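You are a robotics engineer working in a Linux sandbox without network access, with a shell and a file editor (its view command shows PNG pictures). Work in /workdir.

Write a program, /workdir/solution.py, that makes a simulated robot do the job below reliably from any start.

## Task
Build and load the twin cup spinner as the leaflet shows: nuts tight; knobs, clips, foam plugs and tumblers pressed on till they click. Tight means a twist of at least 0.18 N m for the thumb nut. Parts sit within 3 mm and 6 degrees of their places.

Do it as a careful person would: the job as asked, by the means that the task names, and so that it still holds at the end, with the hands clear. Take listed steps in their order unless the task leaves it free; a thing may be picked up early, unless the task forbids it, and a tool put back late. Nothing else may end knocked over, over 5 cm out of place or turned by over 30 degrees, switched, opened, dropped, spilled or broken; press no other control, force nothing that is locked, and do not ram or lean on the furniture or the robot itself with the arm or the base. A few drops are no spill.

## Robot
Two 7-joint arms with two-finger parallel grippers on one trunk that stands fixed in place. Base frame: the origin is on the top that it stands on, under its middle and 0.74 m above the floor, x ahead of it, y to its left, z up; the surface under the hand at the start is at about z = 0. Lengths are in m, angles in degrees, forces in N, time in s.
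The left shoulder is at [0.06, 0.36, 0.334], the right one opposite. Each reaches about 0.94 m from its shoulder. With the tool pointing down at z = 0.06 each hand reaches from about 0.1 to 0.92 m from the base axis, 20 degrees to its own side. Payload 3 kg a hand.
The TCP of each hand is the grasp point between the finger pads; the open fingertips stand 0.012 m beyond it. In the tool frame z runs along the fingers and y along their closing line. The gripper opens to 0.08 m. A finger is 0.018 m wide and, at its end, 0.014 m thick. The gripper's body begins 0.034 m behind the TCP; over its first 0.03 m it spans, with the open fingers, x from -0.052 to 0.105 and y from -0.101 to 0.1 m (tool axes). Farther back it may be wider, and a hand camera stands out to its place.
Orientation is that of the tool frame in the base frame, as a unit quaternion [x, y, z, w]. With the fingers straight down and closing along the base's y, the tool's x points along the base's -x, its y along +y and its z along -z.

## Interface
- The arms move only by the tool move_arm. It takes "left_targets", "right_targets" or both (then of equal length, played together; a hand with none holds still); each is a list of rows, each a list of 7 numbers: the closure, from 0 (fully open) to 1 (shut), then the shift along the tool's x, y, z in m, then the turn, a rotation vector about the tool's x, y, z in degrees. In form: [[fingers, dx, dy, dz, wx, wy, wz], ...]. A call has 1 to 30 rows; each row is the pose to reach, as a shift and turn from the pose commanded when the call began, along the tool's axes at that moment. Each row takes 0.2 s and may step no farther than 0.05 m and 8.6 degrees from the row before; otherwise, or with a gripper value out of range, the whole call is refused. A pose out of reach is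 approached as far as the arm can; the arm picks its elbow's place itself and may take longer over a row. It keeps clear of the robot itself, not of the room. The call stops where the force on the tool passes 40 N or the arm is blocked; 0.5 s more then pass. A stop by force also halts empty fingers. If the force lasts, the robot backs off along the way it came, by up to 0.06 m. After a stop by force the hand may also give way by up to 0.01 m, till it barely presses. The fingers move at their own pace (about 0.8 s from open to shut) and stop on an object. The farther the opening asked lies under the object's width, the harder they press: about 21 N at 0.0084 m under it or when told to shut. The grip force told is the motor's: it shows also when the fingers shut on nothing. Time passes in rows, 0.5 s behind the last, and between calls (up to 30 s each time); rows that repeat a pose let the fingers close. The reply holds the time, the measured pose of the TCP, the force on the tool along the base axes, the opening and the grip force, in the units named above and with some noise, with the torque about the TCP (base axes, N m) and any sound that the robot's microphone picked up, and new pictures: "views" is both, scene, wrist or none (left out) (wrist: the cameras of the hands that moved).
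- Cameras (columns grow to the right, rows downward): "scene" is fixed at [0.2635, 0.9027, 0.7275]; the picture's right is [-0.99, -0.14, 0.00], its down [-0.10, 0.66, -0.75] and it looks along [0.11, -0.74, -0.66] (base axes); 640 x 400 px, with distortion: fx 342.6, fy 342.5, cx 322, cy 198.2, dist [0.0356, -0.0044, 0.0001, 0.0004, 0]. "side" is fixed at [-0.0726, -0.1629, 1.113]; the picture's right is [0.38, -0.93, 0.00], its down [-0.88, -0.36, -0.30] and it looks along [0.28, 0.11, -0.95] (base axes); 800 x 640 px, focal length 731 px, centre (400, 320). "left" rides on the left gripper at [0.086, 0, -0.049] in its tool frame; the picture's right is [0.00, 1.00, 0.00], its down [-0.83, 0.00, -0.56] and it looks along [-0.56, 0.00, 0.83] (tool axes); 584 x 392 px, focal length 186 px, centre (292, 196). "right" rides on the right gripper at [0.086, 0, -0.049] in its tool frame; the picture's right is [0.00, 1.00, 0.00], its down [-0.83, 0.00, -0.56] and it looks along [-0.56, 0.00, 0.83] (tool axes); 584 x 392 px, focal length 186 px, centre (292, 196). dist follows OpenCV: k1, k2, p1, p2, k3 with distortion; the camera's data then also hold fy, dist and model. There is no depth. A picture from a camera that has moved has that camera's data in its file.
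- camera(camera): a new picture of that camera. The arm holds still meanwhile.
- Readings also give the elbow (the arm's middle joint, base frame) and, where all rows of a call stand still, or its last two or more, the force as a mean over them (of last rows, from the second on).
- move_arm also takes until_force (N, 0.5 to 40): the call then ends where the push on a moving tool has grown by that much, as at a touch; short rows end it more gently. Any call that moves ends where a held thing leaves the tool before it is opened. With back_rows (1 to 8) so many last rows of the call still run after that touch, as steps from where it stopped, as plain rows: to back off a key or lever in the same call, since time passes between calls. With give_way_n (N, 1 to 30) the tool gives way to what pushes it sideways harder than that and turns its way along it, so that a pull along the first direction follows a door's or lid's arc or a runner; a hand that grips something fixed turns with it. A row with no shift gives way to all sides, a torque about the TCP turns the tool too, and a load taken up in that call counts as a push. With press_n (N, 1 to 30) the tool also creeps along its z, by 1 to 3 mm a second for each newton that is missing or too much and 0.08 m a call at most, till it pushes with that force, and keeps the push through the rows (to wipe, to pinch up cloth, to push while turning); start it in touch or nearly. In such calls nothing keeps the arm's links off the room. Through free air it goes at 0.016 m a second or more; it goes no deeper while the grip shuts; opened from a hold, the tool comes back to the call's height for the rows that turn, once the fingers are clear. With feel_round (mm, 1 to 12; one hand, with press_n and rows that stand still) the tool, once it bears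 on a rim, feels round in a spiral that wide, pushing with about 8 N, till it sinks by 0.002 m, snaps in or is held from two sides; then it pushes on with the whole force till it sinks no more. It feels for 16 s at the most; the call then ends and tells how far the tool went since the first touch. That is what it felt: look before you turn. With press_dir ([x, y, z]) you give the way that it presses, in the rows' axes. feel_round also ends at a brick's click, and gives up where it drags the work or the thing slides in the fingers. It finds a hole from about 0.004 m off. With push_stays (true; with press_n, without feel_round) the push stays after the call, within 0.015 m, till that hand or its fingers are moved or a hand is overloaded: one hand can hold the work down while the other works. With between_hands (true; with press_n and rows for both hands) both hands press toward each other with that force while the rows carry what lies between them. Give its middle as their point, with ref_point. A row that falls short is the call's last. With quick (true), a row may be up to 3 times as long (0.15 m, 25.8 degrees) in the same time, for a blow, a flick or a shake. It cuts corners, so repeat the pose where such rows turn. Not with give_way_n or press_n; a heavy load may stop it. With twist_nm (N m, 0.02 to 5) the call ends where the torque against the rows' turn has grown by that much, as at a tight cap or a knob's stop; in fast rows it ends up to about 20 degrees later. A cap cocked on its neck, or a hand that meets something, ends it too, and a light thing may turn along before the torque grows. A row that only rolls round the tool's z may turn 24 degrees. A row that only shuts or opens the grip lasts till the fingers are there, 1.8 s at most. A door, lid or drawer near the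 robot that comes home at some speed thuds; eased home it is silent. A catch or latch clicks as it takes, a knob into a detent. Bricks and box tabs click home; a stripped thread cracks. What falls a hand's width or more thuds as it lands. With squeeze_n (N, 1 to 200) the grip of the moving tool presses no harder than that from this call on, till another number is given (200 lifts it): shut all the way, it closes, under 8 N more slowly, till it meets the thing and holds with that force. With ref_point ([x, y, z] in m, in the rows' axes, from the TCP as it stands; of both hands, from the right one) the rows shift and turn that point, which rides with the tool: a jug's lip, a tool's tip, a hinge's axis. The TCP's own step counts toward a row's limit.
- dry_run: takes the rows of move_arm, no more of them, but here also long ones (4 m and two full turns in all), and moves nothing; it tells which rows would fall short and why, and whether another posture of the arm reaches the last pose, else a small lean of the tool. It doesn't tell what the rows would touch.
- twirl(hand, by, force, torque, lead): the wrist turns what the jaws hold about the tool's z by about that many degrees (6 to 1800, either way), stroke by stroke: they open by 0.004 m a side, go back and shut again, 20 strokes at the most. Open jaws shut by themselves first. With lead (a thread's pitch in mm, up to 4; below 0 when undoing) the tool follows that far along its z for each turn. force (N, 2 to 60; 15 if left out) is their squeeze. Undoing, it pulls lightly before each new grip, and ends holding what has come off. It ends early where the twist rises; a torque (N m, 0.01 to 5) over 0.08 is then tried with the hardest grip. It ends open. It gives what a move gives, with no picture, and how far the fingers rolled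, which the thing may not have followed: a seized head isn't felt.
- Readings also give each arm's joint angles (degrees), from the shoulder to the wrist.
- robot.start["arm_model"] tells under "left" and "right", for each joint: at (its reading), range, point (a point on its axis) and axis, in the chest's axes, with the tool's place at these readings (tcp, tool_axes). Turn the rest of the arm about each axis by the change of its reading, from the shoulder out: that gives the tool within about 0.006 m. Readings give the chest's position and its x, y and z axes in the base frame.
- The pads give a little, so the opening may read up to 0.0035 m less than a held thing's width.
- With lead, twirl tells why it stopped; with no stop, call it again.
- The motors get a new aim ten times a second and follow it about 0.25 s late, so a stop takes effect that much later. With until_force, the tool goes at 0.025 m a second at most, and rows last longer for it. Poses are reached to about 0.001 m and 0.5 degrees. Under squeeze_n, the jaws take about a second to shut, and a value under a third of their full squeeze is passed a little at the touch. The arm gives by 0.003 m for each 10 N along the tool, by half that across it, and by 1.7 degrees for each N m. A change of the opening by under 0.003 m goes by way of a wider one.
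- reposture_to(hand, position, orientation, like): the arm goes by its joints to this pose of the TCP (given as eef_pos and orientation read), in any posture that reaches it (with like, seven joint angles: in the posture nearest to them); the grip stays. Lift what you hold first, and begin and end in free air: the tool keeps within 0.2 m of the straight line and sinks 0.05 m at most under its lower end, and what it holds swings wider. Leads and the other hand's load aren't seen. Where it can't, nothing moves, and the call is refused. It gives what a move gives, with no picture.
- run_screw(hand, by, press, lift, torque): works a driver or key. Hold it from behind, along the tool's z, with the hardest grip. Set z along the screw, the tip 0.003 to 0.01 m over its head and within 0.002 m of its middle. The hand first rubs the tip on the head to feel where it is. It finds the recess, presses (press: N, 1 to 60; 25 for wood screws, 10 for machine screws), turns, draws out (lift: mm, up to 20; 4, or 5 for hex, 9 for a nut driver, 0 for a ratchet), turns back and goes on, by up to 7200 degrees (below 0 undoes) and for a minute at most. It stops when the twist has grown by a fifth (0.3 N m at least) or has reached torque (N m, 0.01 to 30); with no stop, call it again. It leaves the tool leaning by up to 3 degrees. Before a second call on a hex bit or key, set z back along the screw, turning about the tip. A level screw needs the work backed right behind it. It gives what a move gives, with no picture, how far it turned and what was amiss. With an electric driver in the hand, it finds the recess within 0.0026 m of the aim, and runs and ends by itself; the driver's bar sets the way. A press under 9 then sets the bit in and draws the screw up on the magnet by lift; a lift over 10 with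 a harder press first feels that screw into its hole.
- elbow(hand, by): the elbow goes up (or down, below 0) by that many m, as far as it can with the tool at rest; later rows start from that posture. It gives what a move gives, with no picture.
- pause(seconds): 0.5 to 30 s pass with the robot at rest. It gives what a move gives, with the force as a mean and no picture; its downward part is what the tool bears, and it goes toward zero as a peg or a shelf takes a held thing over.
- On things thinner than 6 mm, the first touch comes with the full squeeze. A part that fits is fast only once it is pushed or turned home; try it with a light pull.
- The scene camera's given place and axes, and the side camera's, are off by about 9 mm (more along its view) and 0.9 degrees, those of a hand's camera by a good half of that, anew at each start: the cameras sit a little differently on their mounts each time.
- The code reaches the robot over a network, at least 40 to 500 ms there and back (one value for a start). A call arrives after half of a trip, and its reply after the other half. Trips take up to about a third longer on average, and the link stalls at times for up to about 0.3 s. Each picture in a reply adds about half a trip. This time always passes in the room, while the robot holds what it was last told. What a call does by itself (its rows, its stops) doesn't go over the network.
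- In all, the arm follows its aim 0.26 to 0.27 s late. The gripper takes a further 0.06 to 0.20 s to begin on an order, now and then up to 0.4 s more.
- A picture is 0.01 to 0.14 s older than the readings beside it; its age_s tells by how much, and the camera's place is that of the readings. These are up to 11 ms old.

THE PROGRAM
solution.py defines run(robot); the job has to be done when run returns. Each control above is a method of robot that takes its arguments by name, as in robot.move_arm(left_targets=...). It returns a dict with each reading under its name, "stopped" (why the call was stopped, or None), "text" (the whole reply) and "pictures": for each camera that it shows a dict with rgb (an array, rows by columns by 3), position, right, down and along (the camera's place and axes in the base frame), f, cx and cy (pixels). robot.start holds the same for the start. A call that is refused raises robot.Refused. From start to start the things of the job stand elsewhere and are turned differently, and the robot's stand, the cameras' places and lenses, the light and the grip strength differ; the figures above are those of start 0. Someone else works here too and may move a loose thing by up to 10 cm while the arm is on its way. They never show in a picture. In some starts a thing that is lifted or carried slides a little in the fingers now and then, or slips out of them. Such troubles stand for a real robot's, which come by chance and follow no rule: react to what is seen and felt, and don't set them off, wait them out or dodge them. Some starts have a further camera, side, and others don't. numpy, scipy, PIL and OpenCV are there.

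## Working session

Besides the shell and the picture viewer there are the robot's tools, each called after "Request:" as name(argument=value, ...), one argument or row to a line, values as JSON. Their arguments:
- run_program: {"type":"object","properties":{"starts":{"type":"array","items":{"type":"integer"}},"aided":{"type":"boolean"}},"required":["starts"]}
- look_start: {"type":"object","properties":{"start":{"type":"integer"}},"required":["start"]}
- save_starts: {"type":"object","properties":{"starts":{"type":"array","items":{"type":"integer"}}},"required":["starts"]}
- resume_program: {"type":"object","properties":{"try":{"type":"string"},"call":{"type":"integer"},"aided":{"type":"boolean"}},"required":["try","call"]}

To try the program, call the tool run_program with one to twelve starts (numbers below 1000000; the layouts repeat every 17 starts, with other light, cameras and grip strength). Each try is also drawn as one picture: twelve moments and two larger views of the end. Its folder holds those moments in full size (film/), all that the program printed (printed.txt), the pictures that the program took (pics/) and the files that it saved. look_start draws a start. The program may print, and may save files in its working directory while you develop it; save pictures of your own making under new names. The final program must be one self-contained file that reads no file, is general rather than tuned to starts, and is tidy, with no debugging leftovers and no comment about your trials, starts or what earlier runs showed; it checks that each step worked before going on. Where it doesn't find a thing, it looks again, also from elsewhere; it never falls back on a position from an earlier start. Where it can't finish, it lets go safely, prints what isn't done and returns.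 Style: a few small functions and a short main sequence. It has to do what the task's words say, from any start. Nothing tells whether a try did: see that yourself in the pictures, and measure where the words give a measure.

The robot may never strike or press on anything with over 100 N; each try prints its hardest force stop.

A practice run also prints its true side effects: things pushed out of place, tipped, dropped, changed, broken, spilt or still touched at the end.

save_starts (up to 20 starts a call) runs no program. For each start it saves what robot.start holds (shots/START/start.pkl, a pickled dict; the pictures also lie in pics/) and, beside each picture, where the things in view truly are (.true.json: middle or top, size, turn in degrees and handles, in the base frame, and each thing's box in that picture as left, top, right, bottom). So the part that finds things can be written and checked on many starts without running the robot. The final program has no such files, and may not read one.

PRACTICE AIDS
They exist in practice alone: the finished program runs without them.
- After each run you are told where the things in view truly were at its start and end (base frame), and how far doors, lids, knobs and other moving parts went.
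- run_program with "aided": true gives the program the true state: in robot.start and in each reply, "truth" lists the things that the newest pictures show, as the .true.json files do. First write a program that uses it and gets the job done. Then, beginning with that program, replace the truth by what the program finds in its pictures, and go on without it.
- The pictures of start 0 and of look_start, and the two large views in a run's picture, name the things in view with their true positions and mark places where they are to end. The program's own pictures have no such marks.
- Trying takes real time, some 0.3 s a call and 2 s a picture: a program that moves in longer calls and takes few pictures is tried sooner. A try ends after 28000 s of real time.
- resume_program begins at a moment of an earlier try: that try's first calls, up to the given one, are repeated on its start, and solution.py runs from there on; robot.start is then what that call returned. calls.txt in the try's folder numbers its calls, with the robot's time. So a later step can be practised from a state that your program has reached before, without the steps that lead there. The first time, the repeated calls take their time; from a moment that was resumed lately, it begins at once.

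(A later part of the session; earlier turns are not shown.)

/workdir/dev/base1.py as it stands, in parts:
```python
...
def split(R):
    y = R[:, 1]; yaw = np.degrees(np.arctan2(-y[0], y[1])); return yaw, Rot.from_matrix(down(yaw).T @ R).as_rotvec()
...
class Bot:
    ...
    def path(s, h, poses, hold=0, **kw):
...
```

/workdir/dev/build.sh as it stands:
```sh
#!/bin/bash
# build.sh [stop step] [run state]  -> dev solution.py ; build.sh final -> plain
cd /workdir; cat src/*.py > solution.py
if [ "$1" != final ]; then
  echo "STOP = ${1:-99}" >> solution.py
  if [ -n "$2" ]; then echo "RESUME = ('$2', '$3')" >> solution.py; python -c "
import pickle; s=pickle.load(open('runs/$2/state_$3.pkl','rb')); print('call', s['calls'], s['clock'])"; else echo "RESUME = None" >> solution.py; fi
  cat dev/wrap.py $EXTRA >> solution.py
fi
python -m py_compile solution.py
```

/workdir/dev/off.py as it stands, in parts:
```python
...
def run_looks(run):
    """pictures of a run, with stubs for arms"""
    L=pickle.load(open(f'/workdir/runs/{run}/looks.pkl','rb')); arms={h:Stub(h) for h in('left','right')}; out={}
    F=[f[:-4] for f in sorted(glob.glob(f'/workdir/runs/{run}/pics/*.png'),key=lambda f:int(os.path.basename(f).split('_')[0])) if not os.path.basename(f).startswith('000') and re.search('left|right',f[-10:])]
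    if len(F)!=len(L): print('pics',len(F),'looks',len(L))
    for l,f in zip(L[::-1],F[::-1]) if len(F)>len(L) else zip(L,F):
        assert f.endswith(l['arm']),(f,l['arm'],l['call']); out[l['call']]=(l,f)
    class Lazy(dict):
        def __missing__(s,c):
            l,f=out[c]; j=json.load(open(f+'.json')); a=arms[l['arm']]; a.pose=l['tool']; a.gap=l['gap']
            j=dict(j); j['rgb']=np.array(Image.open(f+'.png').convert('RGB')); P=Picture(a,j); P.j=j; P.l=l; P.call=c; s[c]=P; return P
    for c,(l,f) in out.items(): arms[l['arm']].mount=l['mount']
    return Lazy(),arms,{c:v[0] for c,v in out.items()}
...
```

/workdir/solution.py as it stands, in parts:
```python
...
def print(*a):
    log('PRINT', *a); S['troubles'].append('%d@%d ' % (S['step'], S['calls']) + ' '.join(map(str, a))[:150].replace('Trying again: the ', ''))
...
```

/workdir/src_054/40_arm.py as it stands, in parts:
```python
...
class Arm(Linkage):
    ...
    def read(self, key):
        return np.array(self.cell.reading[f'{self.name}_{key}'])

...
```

Request:
run_program(
  starts=[163,143,145,148],
)

```text
start 163: the program ran to its end; ended at 2347 s after 1303 calls; force stops 0; side effects: none; picture: runs/055_start163/film.png
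truly, at the start (base frame, m): spinner base plate middle [0.325, -0.402, 0.01], turned -95.0 degrees; support bridge middle [0.262, 0.001, 0.021], turned -90.0 degrees; spinner motor middle [0.163, -0.105, 0.048], turned -115.0 degrees; bearing saddle middle [0.432, -0.043, 0.015], turned -86.0 degrees; drip tray middle [0.132, -0.653, 0.008], turned -89.0 degrees; pink collar arm middle [0.453, -0.755, 0.027], turned -168.0 degrees; spinner motor middle [0.297, -0.113, 0.048], turned -78.0 degrees; bearing saddle middle [0.574, 0.019, 0.015], turned -54.0 degrees; drip tray middle [0.27, -0.707, 0.008], turned -60.0 degrees; green collar arm middle [0.51, -0.743, 0.027], turned 12.0 degrees; speed knob middle [0.376, -0.12, 0.009], turned -86.0 degrees; keeper clip middle [0.502, -0.172, 0.027], turned -97.0 degrees; pink foam plug middle [0.189, -0.884, 0.064], turned -105.0 degrees; black skinny tumbler middle [0.336, -0.943, 0.065], turned -84.0 degrees; speed knob middle [0.423, -0.134, 0.009], turned -127.0 degrees; keeper clip middle [0.558, -0.114, 0.027], turned -112.0 degrees
truly, at the end (base frame, m): spinner base plate middle [0.331, -0.402, 0.01], turned -95.0 degrees; support bridge middle [0.331, -0.386, 0.028], turned 84.0 degrees; spinner motor middle [0.402, -0.284, 0.055], turned -96.0 degrees; bearing saddle middle [0.272, -0.381, 0.056], turned -96.0 degrees; drip tray middle [0.381, -0.506, 0.015], turned -95.0 degrees; pink collar arm middle [0.271, -0.397, 0.068], turned 84.0 degrees; spinner motor middle [0.283, -0.272, 0.055], turned -96.0 degrees; bearing saddle middle [0.392, -0.392, 0.056], turned -95.0 degrees; drip tray middle [0.261, -0.495, 0.015], turned -95.0 degrees; green collar arm middle [0.39, -0.409, 0.068], turned 84.0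 degrees; speed knob middle [0.401, -0.298, 0.102], turned -94.0 degrees; keeper clip middle [0.391, -0.392, 0.062], turned -96.0 degrees; pink foam plug middle [0.263, -0.479, 0.067], turned 175.0 degrees; black skinny tumbler middle [0.262, -0.491, 0.067], turned 66.0 degrees; speed knob middle [0.282, -0.286, 0.102], turned -178.0 degrees; keeper clip middle [0.272, -0.38, 0.062], turned 84.0 degrees
step 20 cpu 91 MB 364 | 6@637 left hand met something | 16@1149 clip has slid in the fingers | 20@1300 The spinner is built and loaded.

start 143: the program ran to its end; ended at 2411 s after 1290 calls; force stops 0; side effects: none; picture: runs/055_start143/film.png
truly, at the start (base frame, m): spinner base plate middle [0.341, 0.077, 0.01], turned -104.0 degrees; support bridge middle [0.315, 0.49, 0.021], turned -90.0 degrees; spinner motor middle [0.204, 0.388, 0.048], turned -82.0 degrees; bearing saddle middle [0.462, 0.447, 0.015], turned -100.0 degrees; drip tray middle [0.187, -0.223, 0.008], turned -97.0 degrees; pink collar arm middle [0.479, -0.243, 0.027], turned 162.0 degrees; spinner motor middle [0.341, 0.373, 0.048], turned -101.0 degrees; bearing saddle middle [0.572, 0.447, 0.015], turned -111.0 degrees; drip tray middle [0.292, -0.235, 0.008], turned -90.0 degrees; green collar arm middle [0.534, -0.261, 0.027], turned -18.0 degrees; speed knob middle [0.408, 0.342, 0.009], turned -91.0 degrees; keeper clip middle [0.494, 0.327, 0.027], turned -84.0 degrees; pink foam plug middle [0.258, -0.354, 0.064], turned -73.0 degrees; black skinny tumbler middle [0.23, -0.45, 0.065], turned -95.0 degrees; speed knob middle [0.419, 0.384, 0.009], turned -85.0 degrees; keeper clip middle [0.566, 0.393, 0.027], turned -101.0 degrees
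truly, at the end (base frame, m): spinner base plate middle [0.339, 0.077, 0.01], turned -98.0 degrees; support bridge middle [0.342, 0.092, 0.028], turned 81.0 degrees; spinner motor middle [0.298, 0.208, 0.055], turned -98.0 degrees; bearing saddle middle [0.282, 0.101, 0.056], turned 82.0 degrees; drip tray middle [0.265, -0.013, 0.015], turned 81.0 degrees; pink collar arm middle [0.28, 0.084, 0.068], turned 82.0 degrees; spinner motor middle [0.416, 0.191, 0.055], turned -98.0 degrees; bearing saddle middle [0.401, 0.083, 0.056], turned 81.0 degrees; drip tray middle [0.384, -0.031, 0.015], turned -98.0 degrees; green collar arm middle [0.398, 0.067, 0.068], turned 81.0 degrees; speed knob middle [0.414, 0.177, 0.102], turned -115.0 degrees; keeper clip middle [0.283, 0.101, 0.062], turned 82.0 degrees; pink foam plug middle [0.268, 0.002, 0.067], turned -8.0 degrees; black skinny tumbler middle [0.266, -0.009, 0.067], turned -8.0 degrees; speed knob middle [0.296, 0.194, 0.102], turned -109.0 degrees; keeper clip middle [0.401, 0.083, 0.062], turned -98.0 degrees
step 20 cpu 92 MB 337 | 20@1287 The spinner is built and loaded.

start 145: the program ran to its end; ended at 2041 s after 1076 calls; force stops 0; side effects: none; picture: runs/055_start145/film.png
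truly, at the start (base frame, m): spinner base plate middle [0.358, -0.41, 0.01], turned -85.0 degrees; support bridge middle [0.297, 0.003, 0.021], turned -97.0 degrees; spinner motor middle [0.163, -0.105, 0.048], turned -79.0 degrees; bearing saddle middle [0.423, -0.035, 0.015], turned -56.0 degrees; drip tray middle [0.141, -0.643, 0.008], turned -56.0 degrees; pink collar arm middle [0.456, -0.755, 0.027], turned 173.0 degrees; spinner motor middle [0.29, -0.11, 0.048], turned -98.0 degrees; bearing saddle middle [0.517, 0.044, 0.015], turned -79.0 degrees; drip tray middle [0.289, -0.711, 0.008], turned -58.0 degrees; green collar arm middle [0.514, -0.762, 0.027], turned -7.0 degrees; speed knob middle [0.392, -0.158, 0.009], turned -67.0 degrees; keeper clip middle [0.489, -0.177, 0.027], turned -81.0 degrees; pink foam plug middle [0.273, -0.853, 0.064], turned -96.0 degrees; black skinny tumbler middle [0.186, -0.885, 0.065], turned -100.0 degrees; speed knob middle [0.472, -0.086, 0.009], turned -111.0 degrees; keeper clip middle [0.526, -0.084, 0.027], turned -80.0 degrees
truly, at the end (base frame, m): spinner base plate middle [0.356, -0.409, 0.01], turned -85.0 degrees; support bridge middle [0.355, -0.394, 0.028], turned 95.0 degrees; spinner motor middle [0.405, -0.282, 0.055], turned -85.0 degrees; bearing saddle middle [0.414, -0.389, 0.056], turned -86.0 degrees; drip tray middle [0.305, -0.513, 0.015], turned -85.0 degrees; pink collar arm middle [0.296, -0.416, 0.068], turned 95.0 degrees; spinner motor middle [0.286, -0.291, 0.055], turned -86.0 degrees; bearing saddle middle [0.295, -0.399, 0.056], turned 95.0 degrees; drip tray middle [0.424, -0.503, 0.015], turned -85.0 degrees; green collar arm middle [0.415, -0.406, 0.068], turned 95.0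 degrees; speed knob middle [0.287, -0.305, 0.102], turned -62.0 degrees; keeper clip middle [0.295, -0.399, 0.062], turned 95.0 degrees; pink foam plug middle [0.303, -0.499, 0.067], turned 6.0 degrees; black skinny tumbler middle [0.304, -0.51, 0.067], turned 5.0 degrees; speed knob middle [0.407, -0.296, 0.102], turned -137.0 degrees; keeper clip middle [0.415, -0.389, 0.062], turned -85.0 degrees
step 20 cpu 82 MB 357 | 20@1075 The spinner is built and loaded.

start 148: the program ran to its end; ended at 2685 s after 1300 calls; force stops 0; side effects: none; picture: runs/055_start148/film.png
truly, at the start (base frame, m): spinner base plate middle [0.364, -0.412, 0.01], turned -97.0 degrees; support bridge middle [0.292, -0.004, 0.021], turned -100.0 degrees; spinner motor middle [0.252, -0.113, 0.048], turned -76.0 degrees; bearing saddle middle [0.506, -0.017, 0.015], turned -111.0 degrees; drip tray middle [0.179, -0.606, 0.008], turned -78.0 degrees; pink collar arm middle [0.412, -0.741, 0.027], turned 172.0 degrees; spinner motor middle [0.352, -0.12, 0.048], turned -91.0 degrees; bearing saddle middle [0.435, -0.062, 0.015], turned -71.0 degrees; drip tray middle [0.303, -0.721, 0.008], turned -74.0 degrees; green collar arm middle [0.47, -0.749, 0.027], turned -8.0 degrees; speed knob middle [0.455, -0.164, 0.009], turned -99.0 degrees; keeper clip middle [0.539, -0.173, 0.027], turned -93.0 degrees; pink foam plug middle [0.125, -0.739, 0.064], turned -98.0 degrees; black skinny tumbler middle [0.255, -0.973, 0.065], turned -77.0 degrees; speed knob middle [0.445, -0.123, 0.009], turned -96.0 degrees; keeper clip middle [0.536, -0.081, 0.027], turned -102.0 degrees
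truly, at the end (base frame, m): spinner base plate middle [0.351, -0.406, 0.01], turned -93.0 degrees; support bridge middle [0.352, -0.391, 0.028], turned 87.0 degrees; spinner motor middle [0.297, -0.28, 0.055], turned -93.0 degrees; bearing saddle middle [0.411, -0.394, 0.056], turned 87.0 degrees; drip tray middle [0.287, -0.503, 0.015], turned -93.0 degrees; pink collar arm middle [0.291, -0.405, 0.068], turned 88.0 degrees; spinner motor middle [0.416, -0.285, 0.055], turned -93.0 degrees; bearing saddle middle [0.292, -0.388, 0.056], turned 87.0 degrees; drip tray middle [0.406, -0.508, 0.015], turned -93.0 degrees; green collar arm middle [0.411, -0.41, 0.068], turned 88.0 degrees; speed knob middle [0.296, -0.294, 0.102], turned -114.0 degrees; keeper clip middle [0.292, -0.388, 0.062], turned -93.0 degrees; pink foam plug middle [0.288, -0.488, 0.067], turned -2.0 degrees; black skinny tumbler middle [0.288, -0.499, 0.067], turned -2.0 degrees; speed knob middle [0.416, -0.299, 0.102], turned -144.0 degrees; keeper clip middle [0.411, -0.394, 0.062], turned 87.0 degrees
step 20 cpu 109 MB 353 |  8@795 knob is not where it was | 16@1073 right arm stopped: stopped in row 6 (right hand): the held thing left the tool; the commanded pose is now the measured one | 16@1124 clip has slid in the fingers | 16@1127 clip has slid in the fingers | 18@1218 slid pink plug [-0.8  0.   0. ] -0.8 was 0.45 | 19@1246 slid white tumbler [-0.8  0.   1.6] 0.8 was 0.50 | 20@1296 The spinner is built and loaded.
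```

```bash
cd /workdir; dev/build.sh final; cmp solution.py final_055.py && echo final in place; for r in runs/055_*; do echo "$r clicks $(grep -c CLICK $r/log.txt) twists $(grep -o 'cinch True [0-9]* [0-9.]*' $r/log.txt | awk '{printf "%s ", $4}') same code: $(head -c $(stat -c %s solution.py) $r/solution.py | cmp - solution.py && echo yes)"; grep PRINT $r/log.txt | sed 's/.*PRINT/   /' | cut -c1-140; done
```

```text
final in place
runs/055_start143 clicks 8 twists 0.29 0.37 0.34  same code: yes
    The spinner is built and loaded.
runs/055_start145 clicks 8 twists 0.29 0.39 0.32  same code: yes
    The spinner is built and loaded.
runs/055_start148 clicks 8 twists 0.3 0.27 0.26  same code: yes
    Looking from elsewhere: no free way for the left arm
    Trying again: the knob is not where it was
    Trying again: the right arm stopped: stopped in row 6 (right hand): the held thing left the tool; the commanded pose is now the measured
    Trying again: the clip has slid in the fingers
    Trying again: the clip has slid in the fingers
    slid pink plug [-0.8  0.   0. ] -0.8 was 0.45
    slid white tumbler [-0.8  0.   1.6] 0.8 was 0.50
    The spinner is built and loaded.
runs/055_start163 clicks 8 twists 0.26 0.3 0.26  same code: yes
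    Trying again: the left hand met something
    Trying again: the clip has slid in the fingers
    The spinner is built and loaded.
```

```bash
cd /workdir; export OMP_NUM_THREADS=1; python - <<'E'
src=open('/tmp/chk.py').read(); tail=src[src.index('for k,'):]
import numpy as np
D={163:((.331,-.4015,-95.5),"bridge .331 -.386;motor .402 -.284;saddle .272 -.381;tray .381 -.506;arm .271 -.397;motor .283 -.272;saddle .392 -.392;tray .261 -.495;arm .39 -.409;knob .401 -.298;clip .391 -.392;plug .263 -.479;tum .262 -.491;knob .282 -.286;clip .272 -.38"),
143:((.339,.077,-98.4),"bridge .342 .092;motor .298 .208;saddle .282 .101;tray .265 -.013;arm .28 .084;motor .416 .191;saddle .401 .083;tray .384 -.031;arm .398 .067;knob .414 .177;clip .283 .101;plug .268 .002;tum .266 -.009;knob .296 .194;clip .401 .083"),
145:((.356,-.409,-85.2),"bridge .355 -.394;motor .405 -.282;saddle .414 -.389;tray .305 -.513;arm .296 -.416;motor .286 -.291;saddle .295 -.399;tray .424 -.503;arm .415 -.406;knob .287 -.305;clip .295 -.399;plug .303 -.499;tum .304 -.51;knob .407 -.296;clip .415 -.389"),
148:((.351,-.406,-92.7),"bridge .352 -.391;motor .297 -.28;saddle .411 -.394;tray .287 -.503;arm .291 -.405;motor .416 -.285;saddle .292 -.388;tray .406 -.508;arm .411 -.41;knob .296 -.294;clip .292 -.388;plug .288 -.488;tum .288 -.499;knob .416 -.299;clip .411 -.394")}
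exec(tail)
import glob,cv2,os
ims=[]
for r in sorted(glob.glob('runs/05[45]_*')):
    f=max(glob.glob(r+'/pics/*.png'),key=lambda f:int(os.path.basename(f).split('_')[0])); im=cv2.imread(f)[0:330,92:492]
    im=(255*(im/255.)**.7).astype('u1'); cv2.putText(im,r[-3:],(4,18),0,.6,(0,255,255),2); ims.append(im)
cv2.imwrite('/tmp/a.png',np.vstack([np.hstack(ims[:4]),np.hstack(ims[4:])]))
ims=[]
for r in sorted(glob.glob('runs/05[45]_*')):
    im=cv2.imread(sorted(glob.glob(r+'/film/*'))[-1]); im=cv2.resize(im,(560,350)); cv2.putText(im,r[-3:],(60,18),0,.6,(0,255,255),2); ims.append(im)
ims.append(0*ims[0]); cv2.imwrite('/tmp/b.png',np.vstack([np.hstack(ims[i:i+3]) for i in (0,3,6)]))
E
for r in runs/055_*; do echo $r; grep -E 'seated.*(green plug|white tumbler)' $r/log.txt | cut -c1-110; done; grep -B3 -A3 'left the tool' runs/055_start148/log.txt | cut -c1-130 | head -12
```

```text
163 arm 1,-60 | arm 2,59 | bridge -15,-1 | clip -16,-61 | clip -15,59 | knob -110,-60 | knob -110,60 | motor -124,-60 | motor -124,59 | plug 84,-60 | saddle -15,-61 | saddle -15,60 | tray 100,-61 | tray 99,60 | tum 96,-60
143 arm 2,-59 | arm 1,60 | bridge -15,1 | clip -16,-59 | clip -15,60 | knob -109,-60 | knob -110,60 | motor -124,-60 | motor -124,60 | plug 85,-59 | saddle -15,-60 | saddle -15,60 | tray 100,-60 | tray 100,60 | tum 96,-60
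145 arm 2,-60 | arm 2,59 | bridge -15,0 | clip -15,-60 | clip -15,60 | knob -109,-60 | knob -108,60 | motor -123,-60 | motor -122,59 | plug 85,-60 | saddle -15,-60 | saddle -15,59 | tray 99,-60 | tray 99,60 | tum 96,-60
148 arm 2,-60 | arm 1,60 | bridge -15,0 | clip -15,-60 | clip -15,59 | knob -109,-60 | knob -110,60 | motor -123,-60 | motor -124,59 | plug 85,-59 | saddle -15,-60 | saddle -15,59 | tray 100,-59 | tray 99,60 | tum 96,-59
runs/055_start143
1182 2197   seated True green plug [-0.1 0.4 1.1/-0.1] [1.  0.2] 0.71 
1248 2329   seated True white tumbler [-0.0 -1.4 2.3/-0.6] [1.8 1.2] 0.84 
runs/055_start145
987 1882   seated True green plug [0.4 -2.3 0.3/0.2] [2.3 0.3] 0.64 
1045 1985   seated True white tumbler [0.0 -1.7 3.3/0.0] [2.6 1.1] 0.83 
runs/055_start148
1201 2487   seated True green plug [0.0 0.8 1.0/-0.0] [0.9 0.5] 0.71 
1264 2614   seated True white tumbler [0.7 -1.1 0.8/0.6] [1.9 1.3] 0.83 
runs/055_start163
1216 2186   seated True green plug [0.5 2.7 0.2/0.1] [2.8 0.7] 0.83 
1272 2293   seated True white tumbler [0.1 -0.9 1.7/-0.1] [0.9 1.2] 0.78 
1062 2210 take clip right cost 4 tilt 45 gap 62 width 46 at [ 0.  0. 44.]
1067 2219   spot clip [0.2 0.8 0.0/0.1] like 0.81 fit [0.4 1.5 -0.3/0.2] 
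1069 2225   spot clip [-0.0 0.1 0.0/0.2] like 0.88 fit [-0.1 0.1 -1.1/0.5] 
1073 2229   ~ move_arm stopped in row 6 (right hand): the held thing left the tool; the commanded pose is now the measured one
1073 2232 PRINT Trying again: the right arm stopped: stopped in row 6 (right hand): the held thing left the tool; the commanded po
1074 2233 seek clip [ 540.8 -171.9  145.9]
1081 2244   REPOSTURE off [  24.    7.    8.  134.  -35.   39. -144.] [ 10.   2.  17. 139. -18.  38. -60.] [ 23.   2.   4. 138. -1
1083 2247   astray ['clip']
```

View /tmp/a.png

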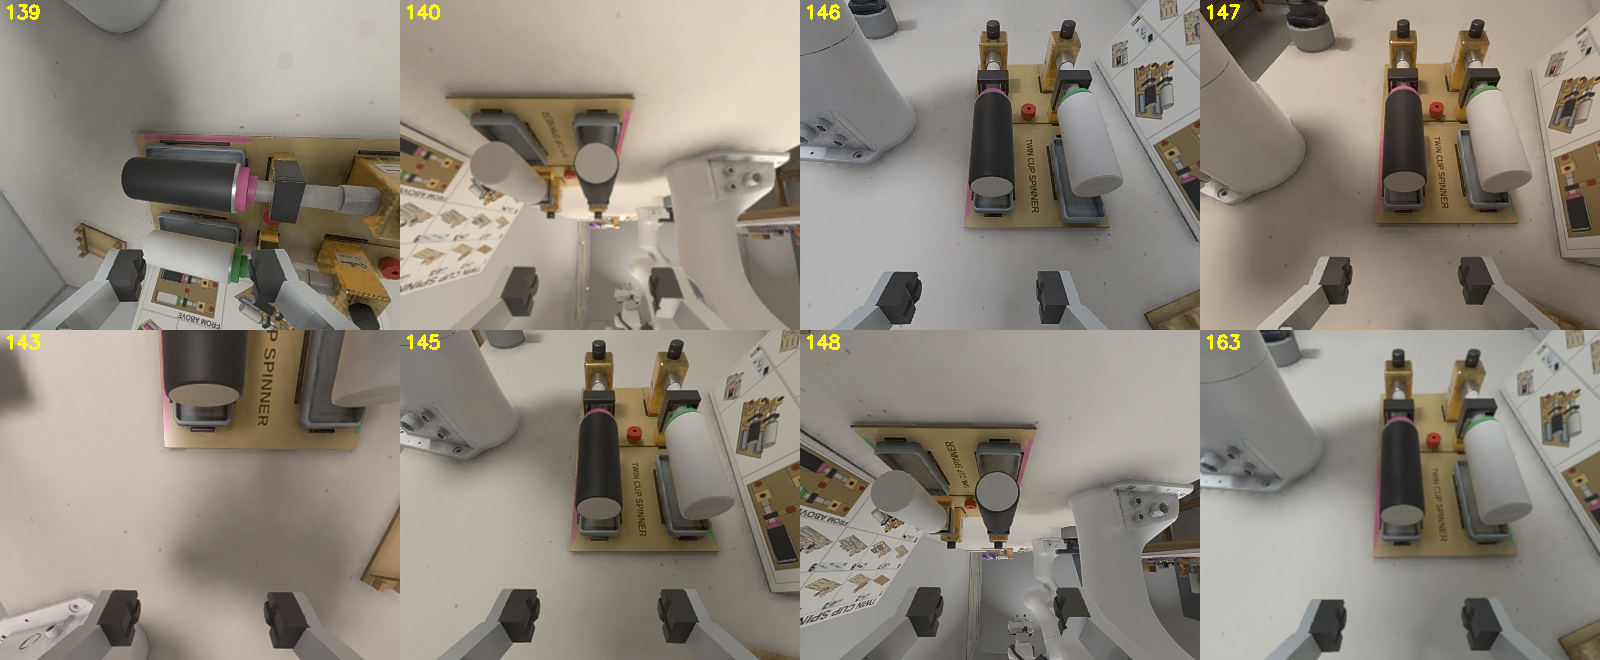

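View /tmp/b.png

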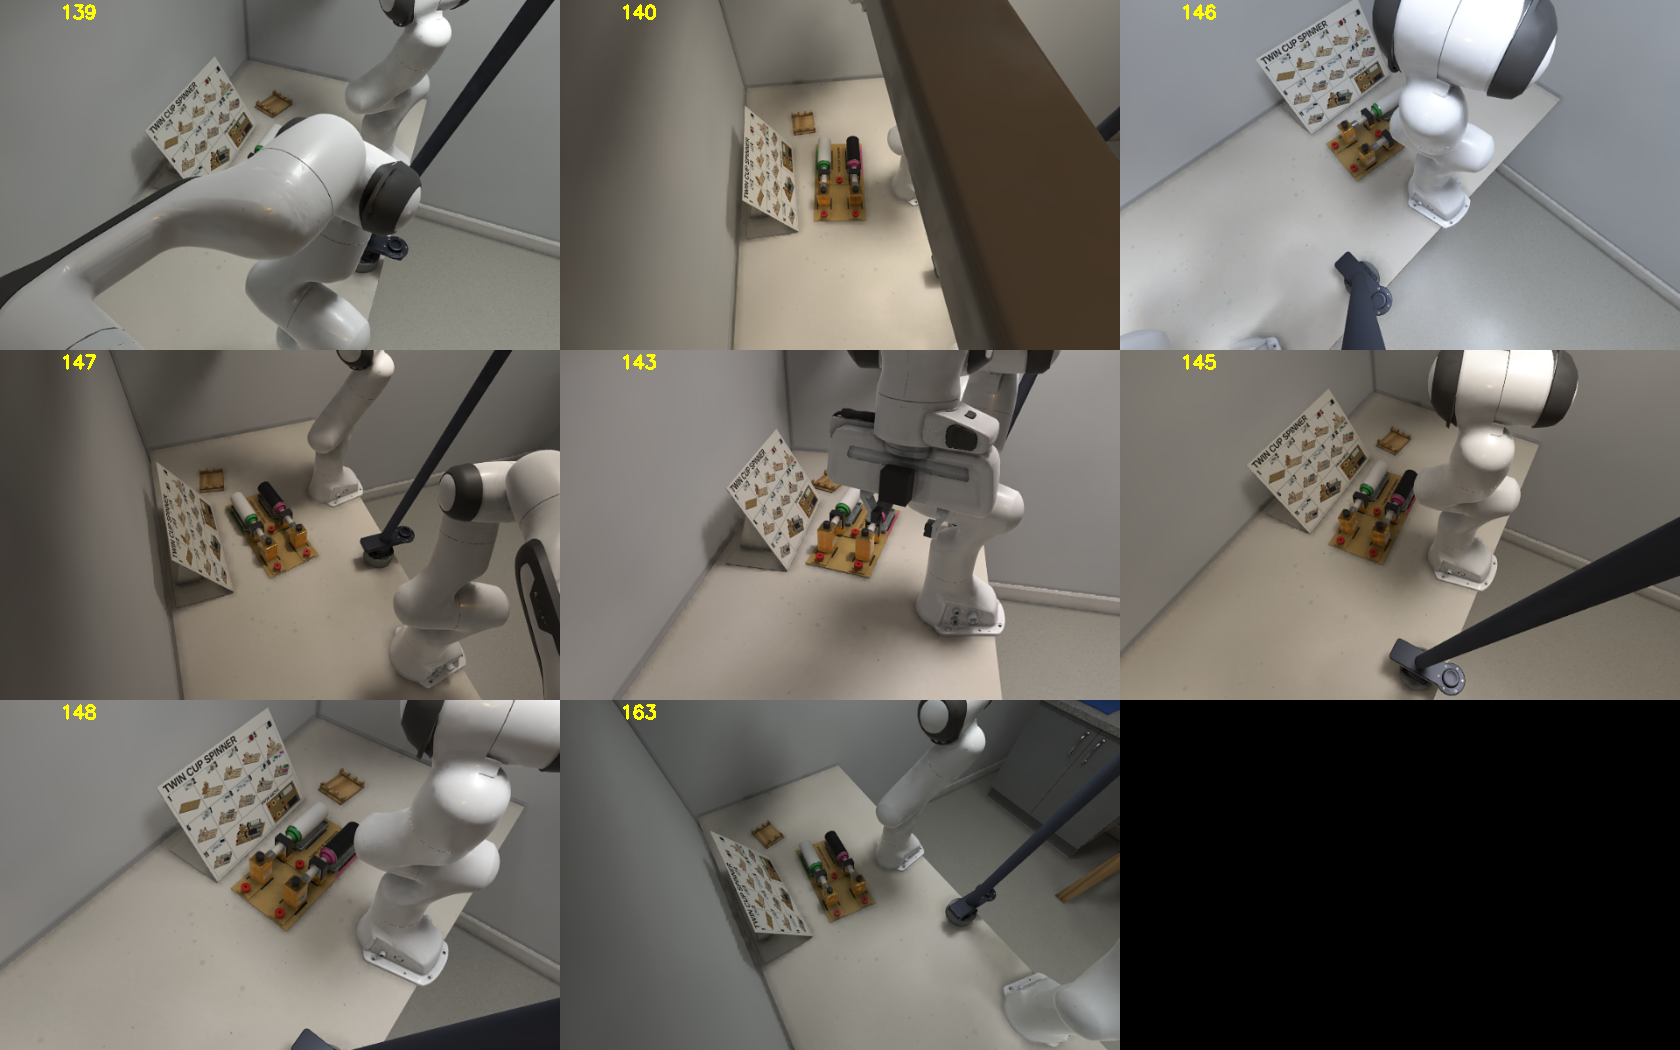

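```bash
cd /workdir; cmp solution.py final_055.py && mkdir -p /tmp/alone && cp solution.py /tmp/alone/ && (cd /tmp/alone && python -c "import solution; print(solution.run)"); grep -nE 'pickle|open\(|truth|log\(.*file|import (os|sys|time)' solution.py; grep -n 'print(' solution.py | cut -c1-110; for s in 133 135; do echo $s; grep PRINT runs/050_start$s/log.txt | sed 's/.*PRINT/  /' | cut -c1-100; done
```

```text
<function run at 0x7f328d653e20>
1412:                print('Looking from elsewhere:', trouble)
1699:def imprint(picture, load):
1795:    arm.imprint = imprint(picture, part)
2189:            print('Trying again:', trouble)
2272:        print('The spinner is built and loaded.')
2274:        print(f'Stopped: {trouble}. Not done:', ', '.join(name for name, _ in steps))
2279:        print('The hands are not clear:', trouble)
133
   slid nut [-1.6  0.   3.2] -2.3 was 0.29
   The spinner is built and loaded.
135
   The spinner is built and loaded.
```

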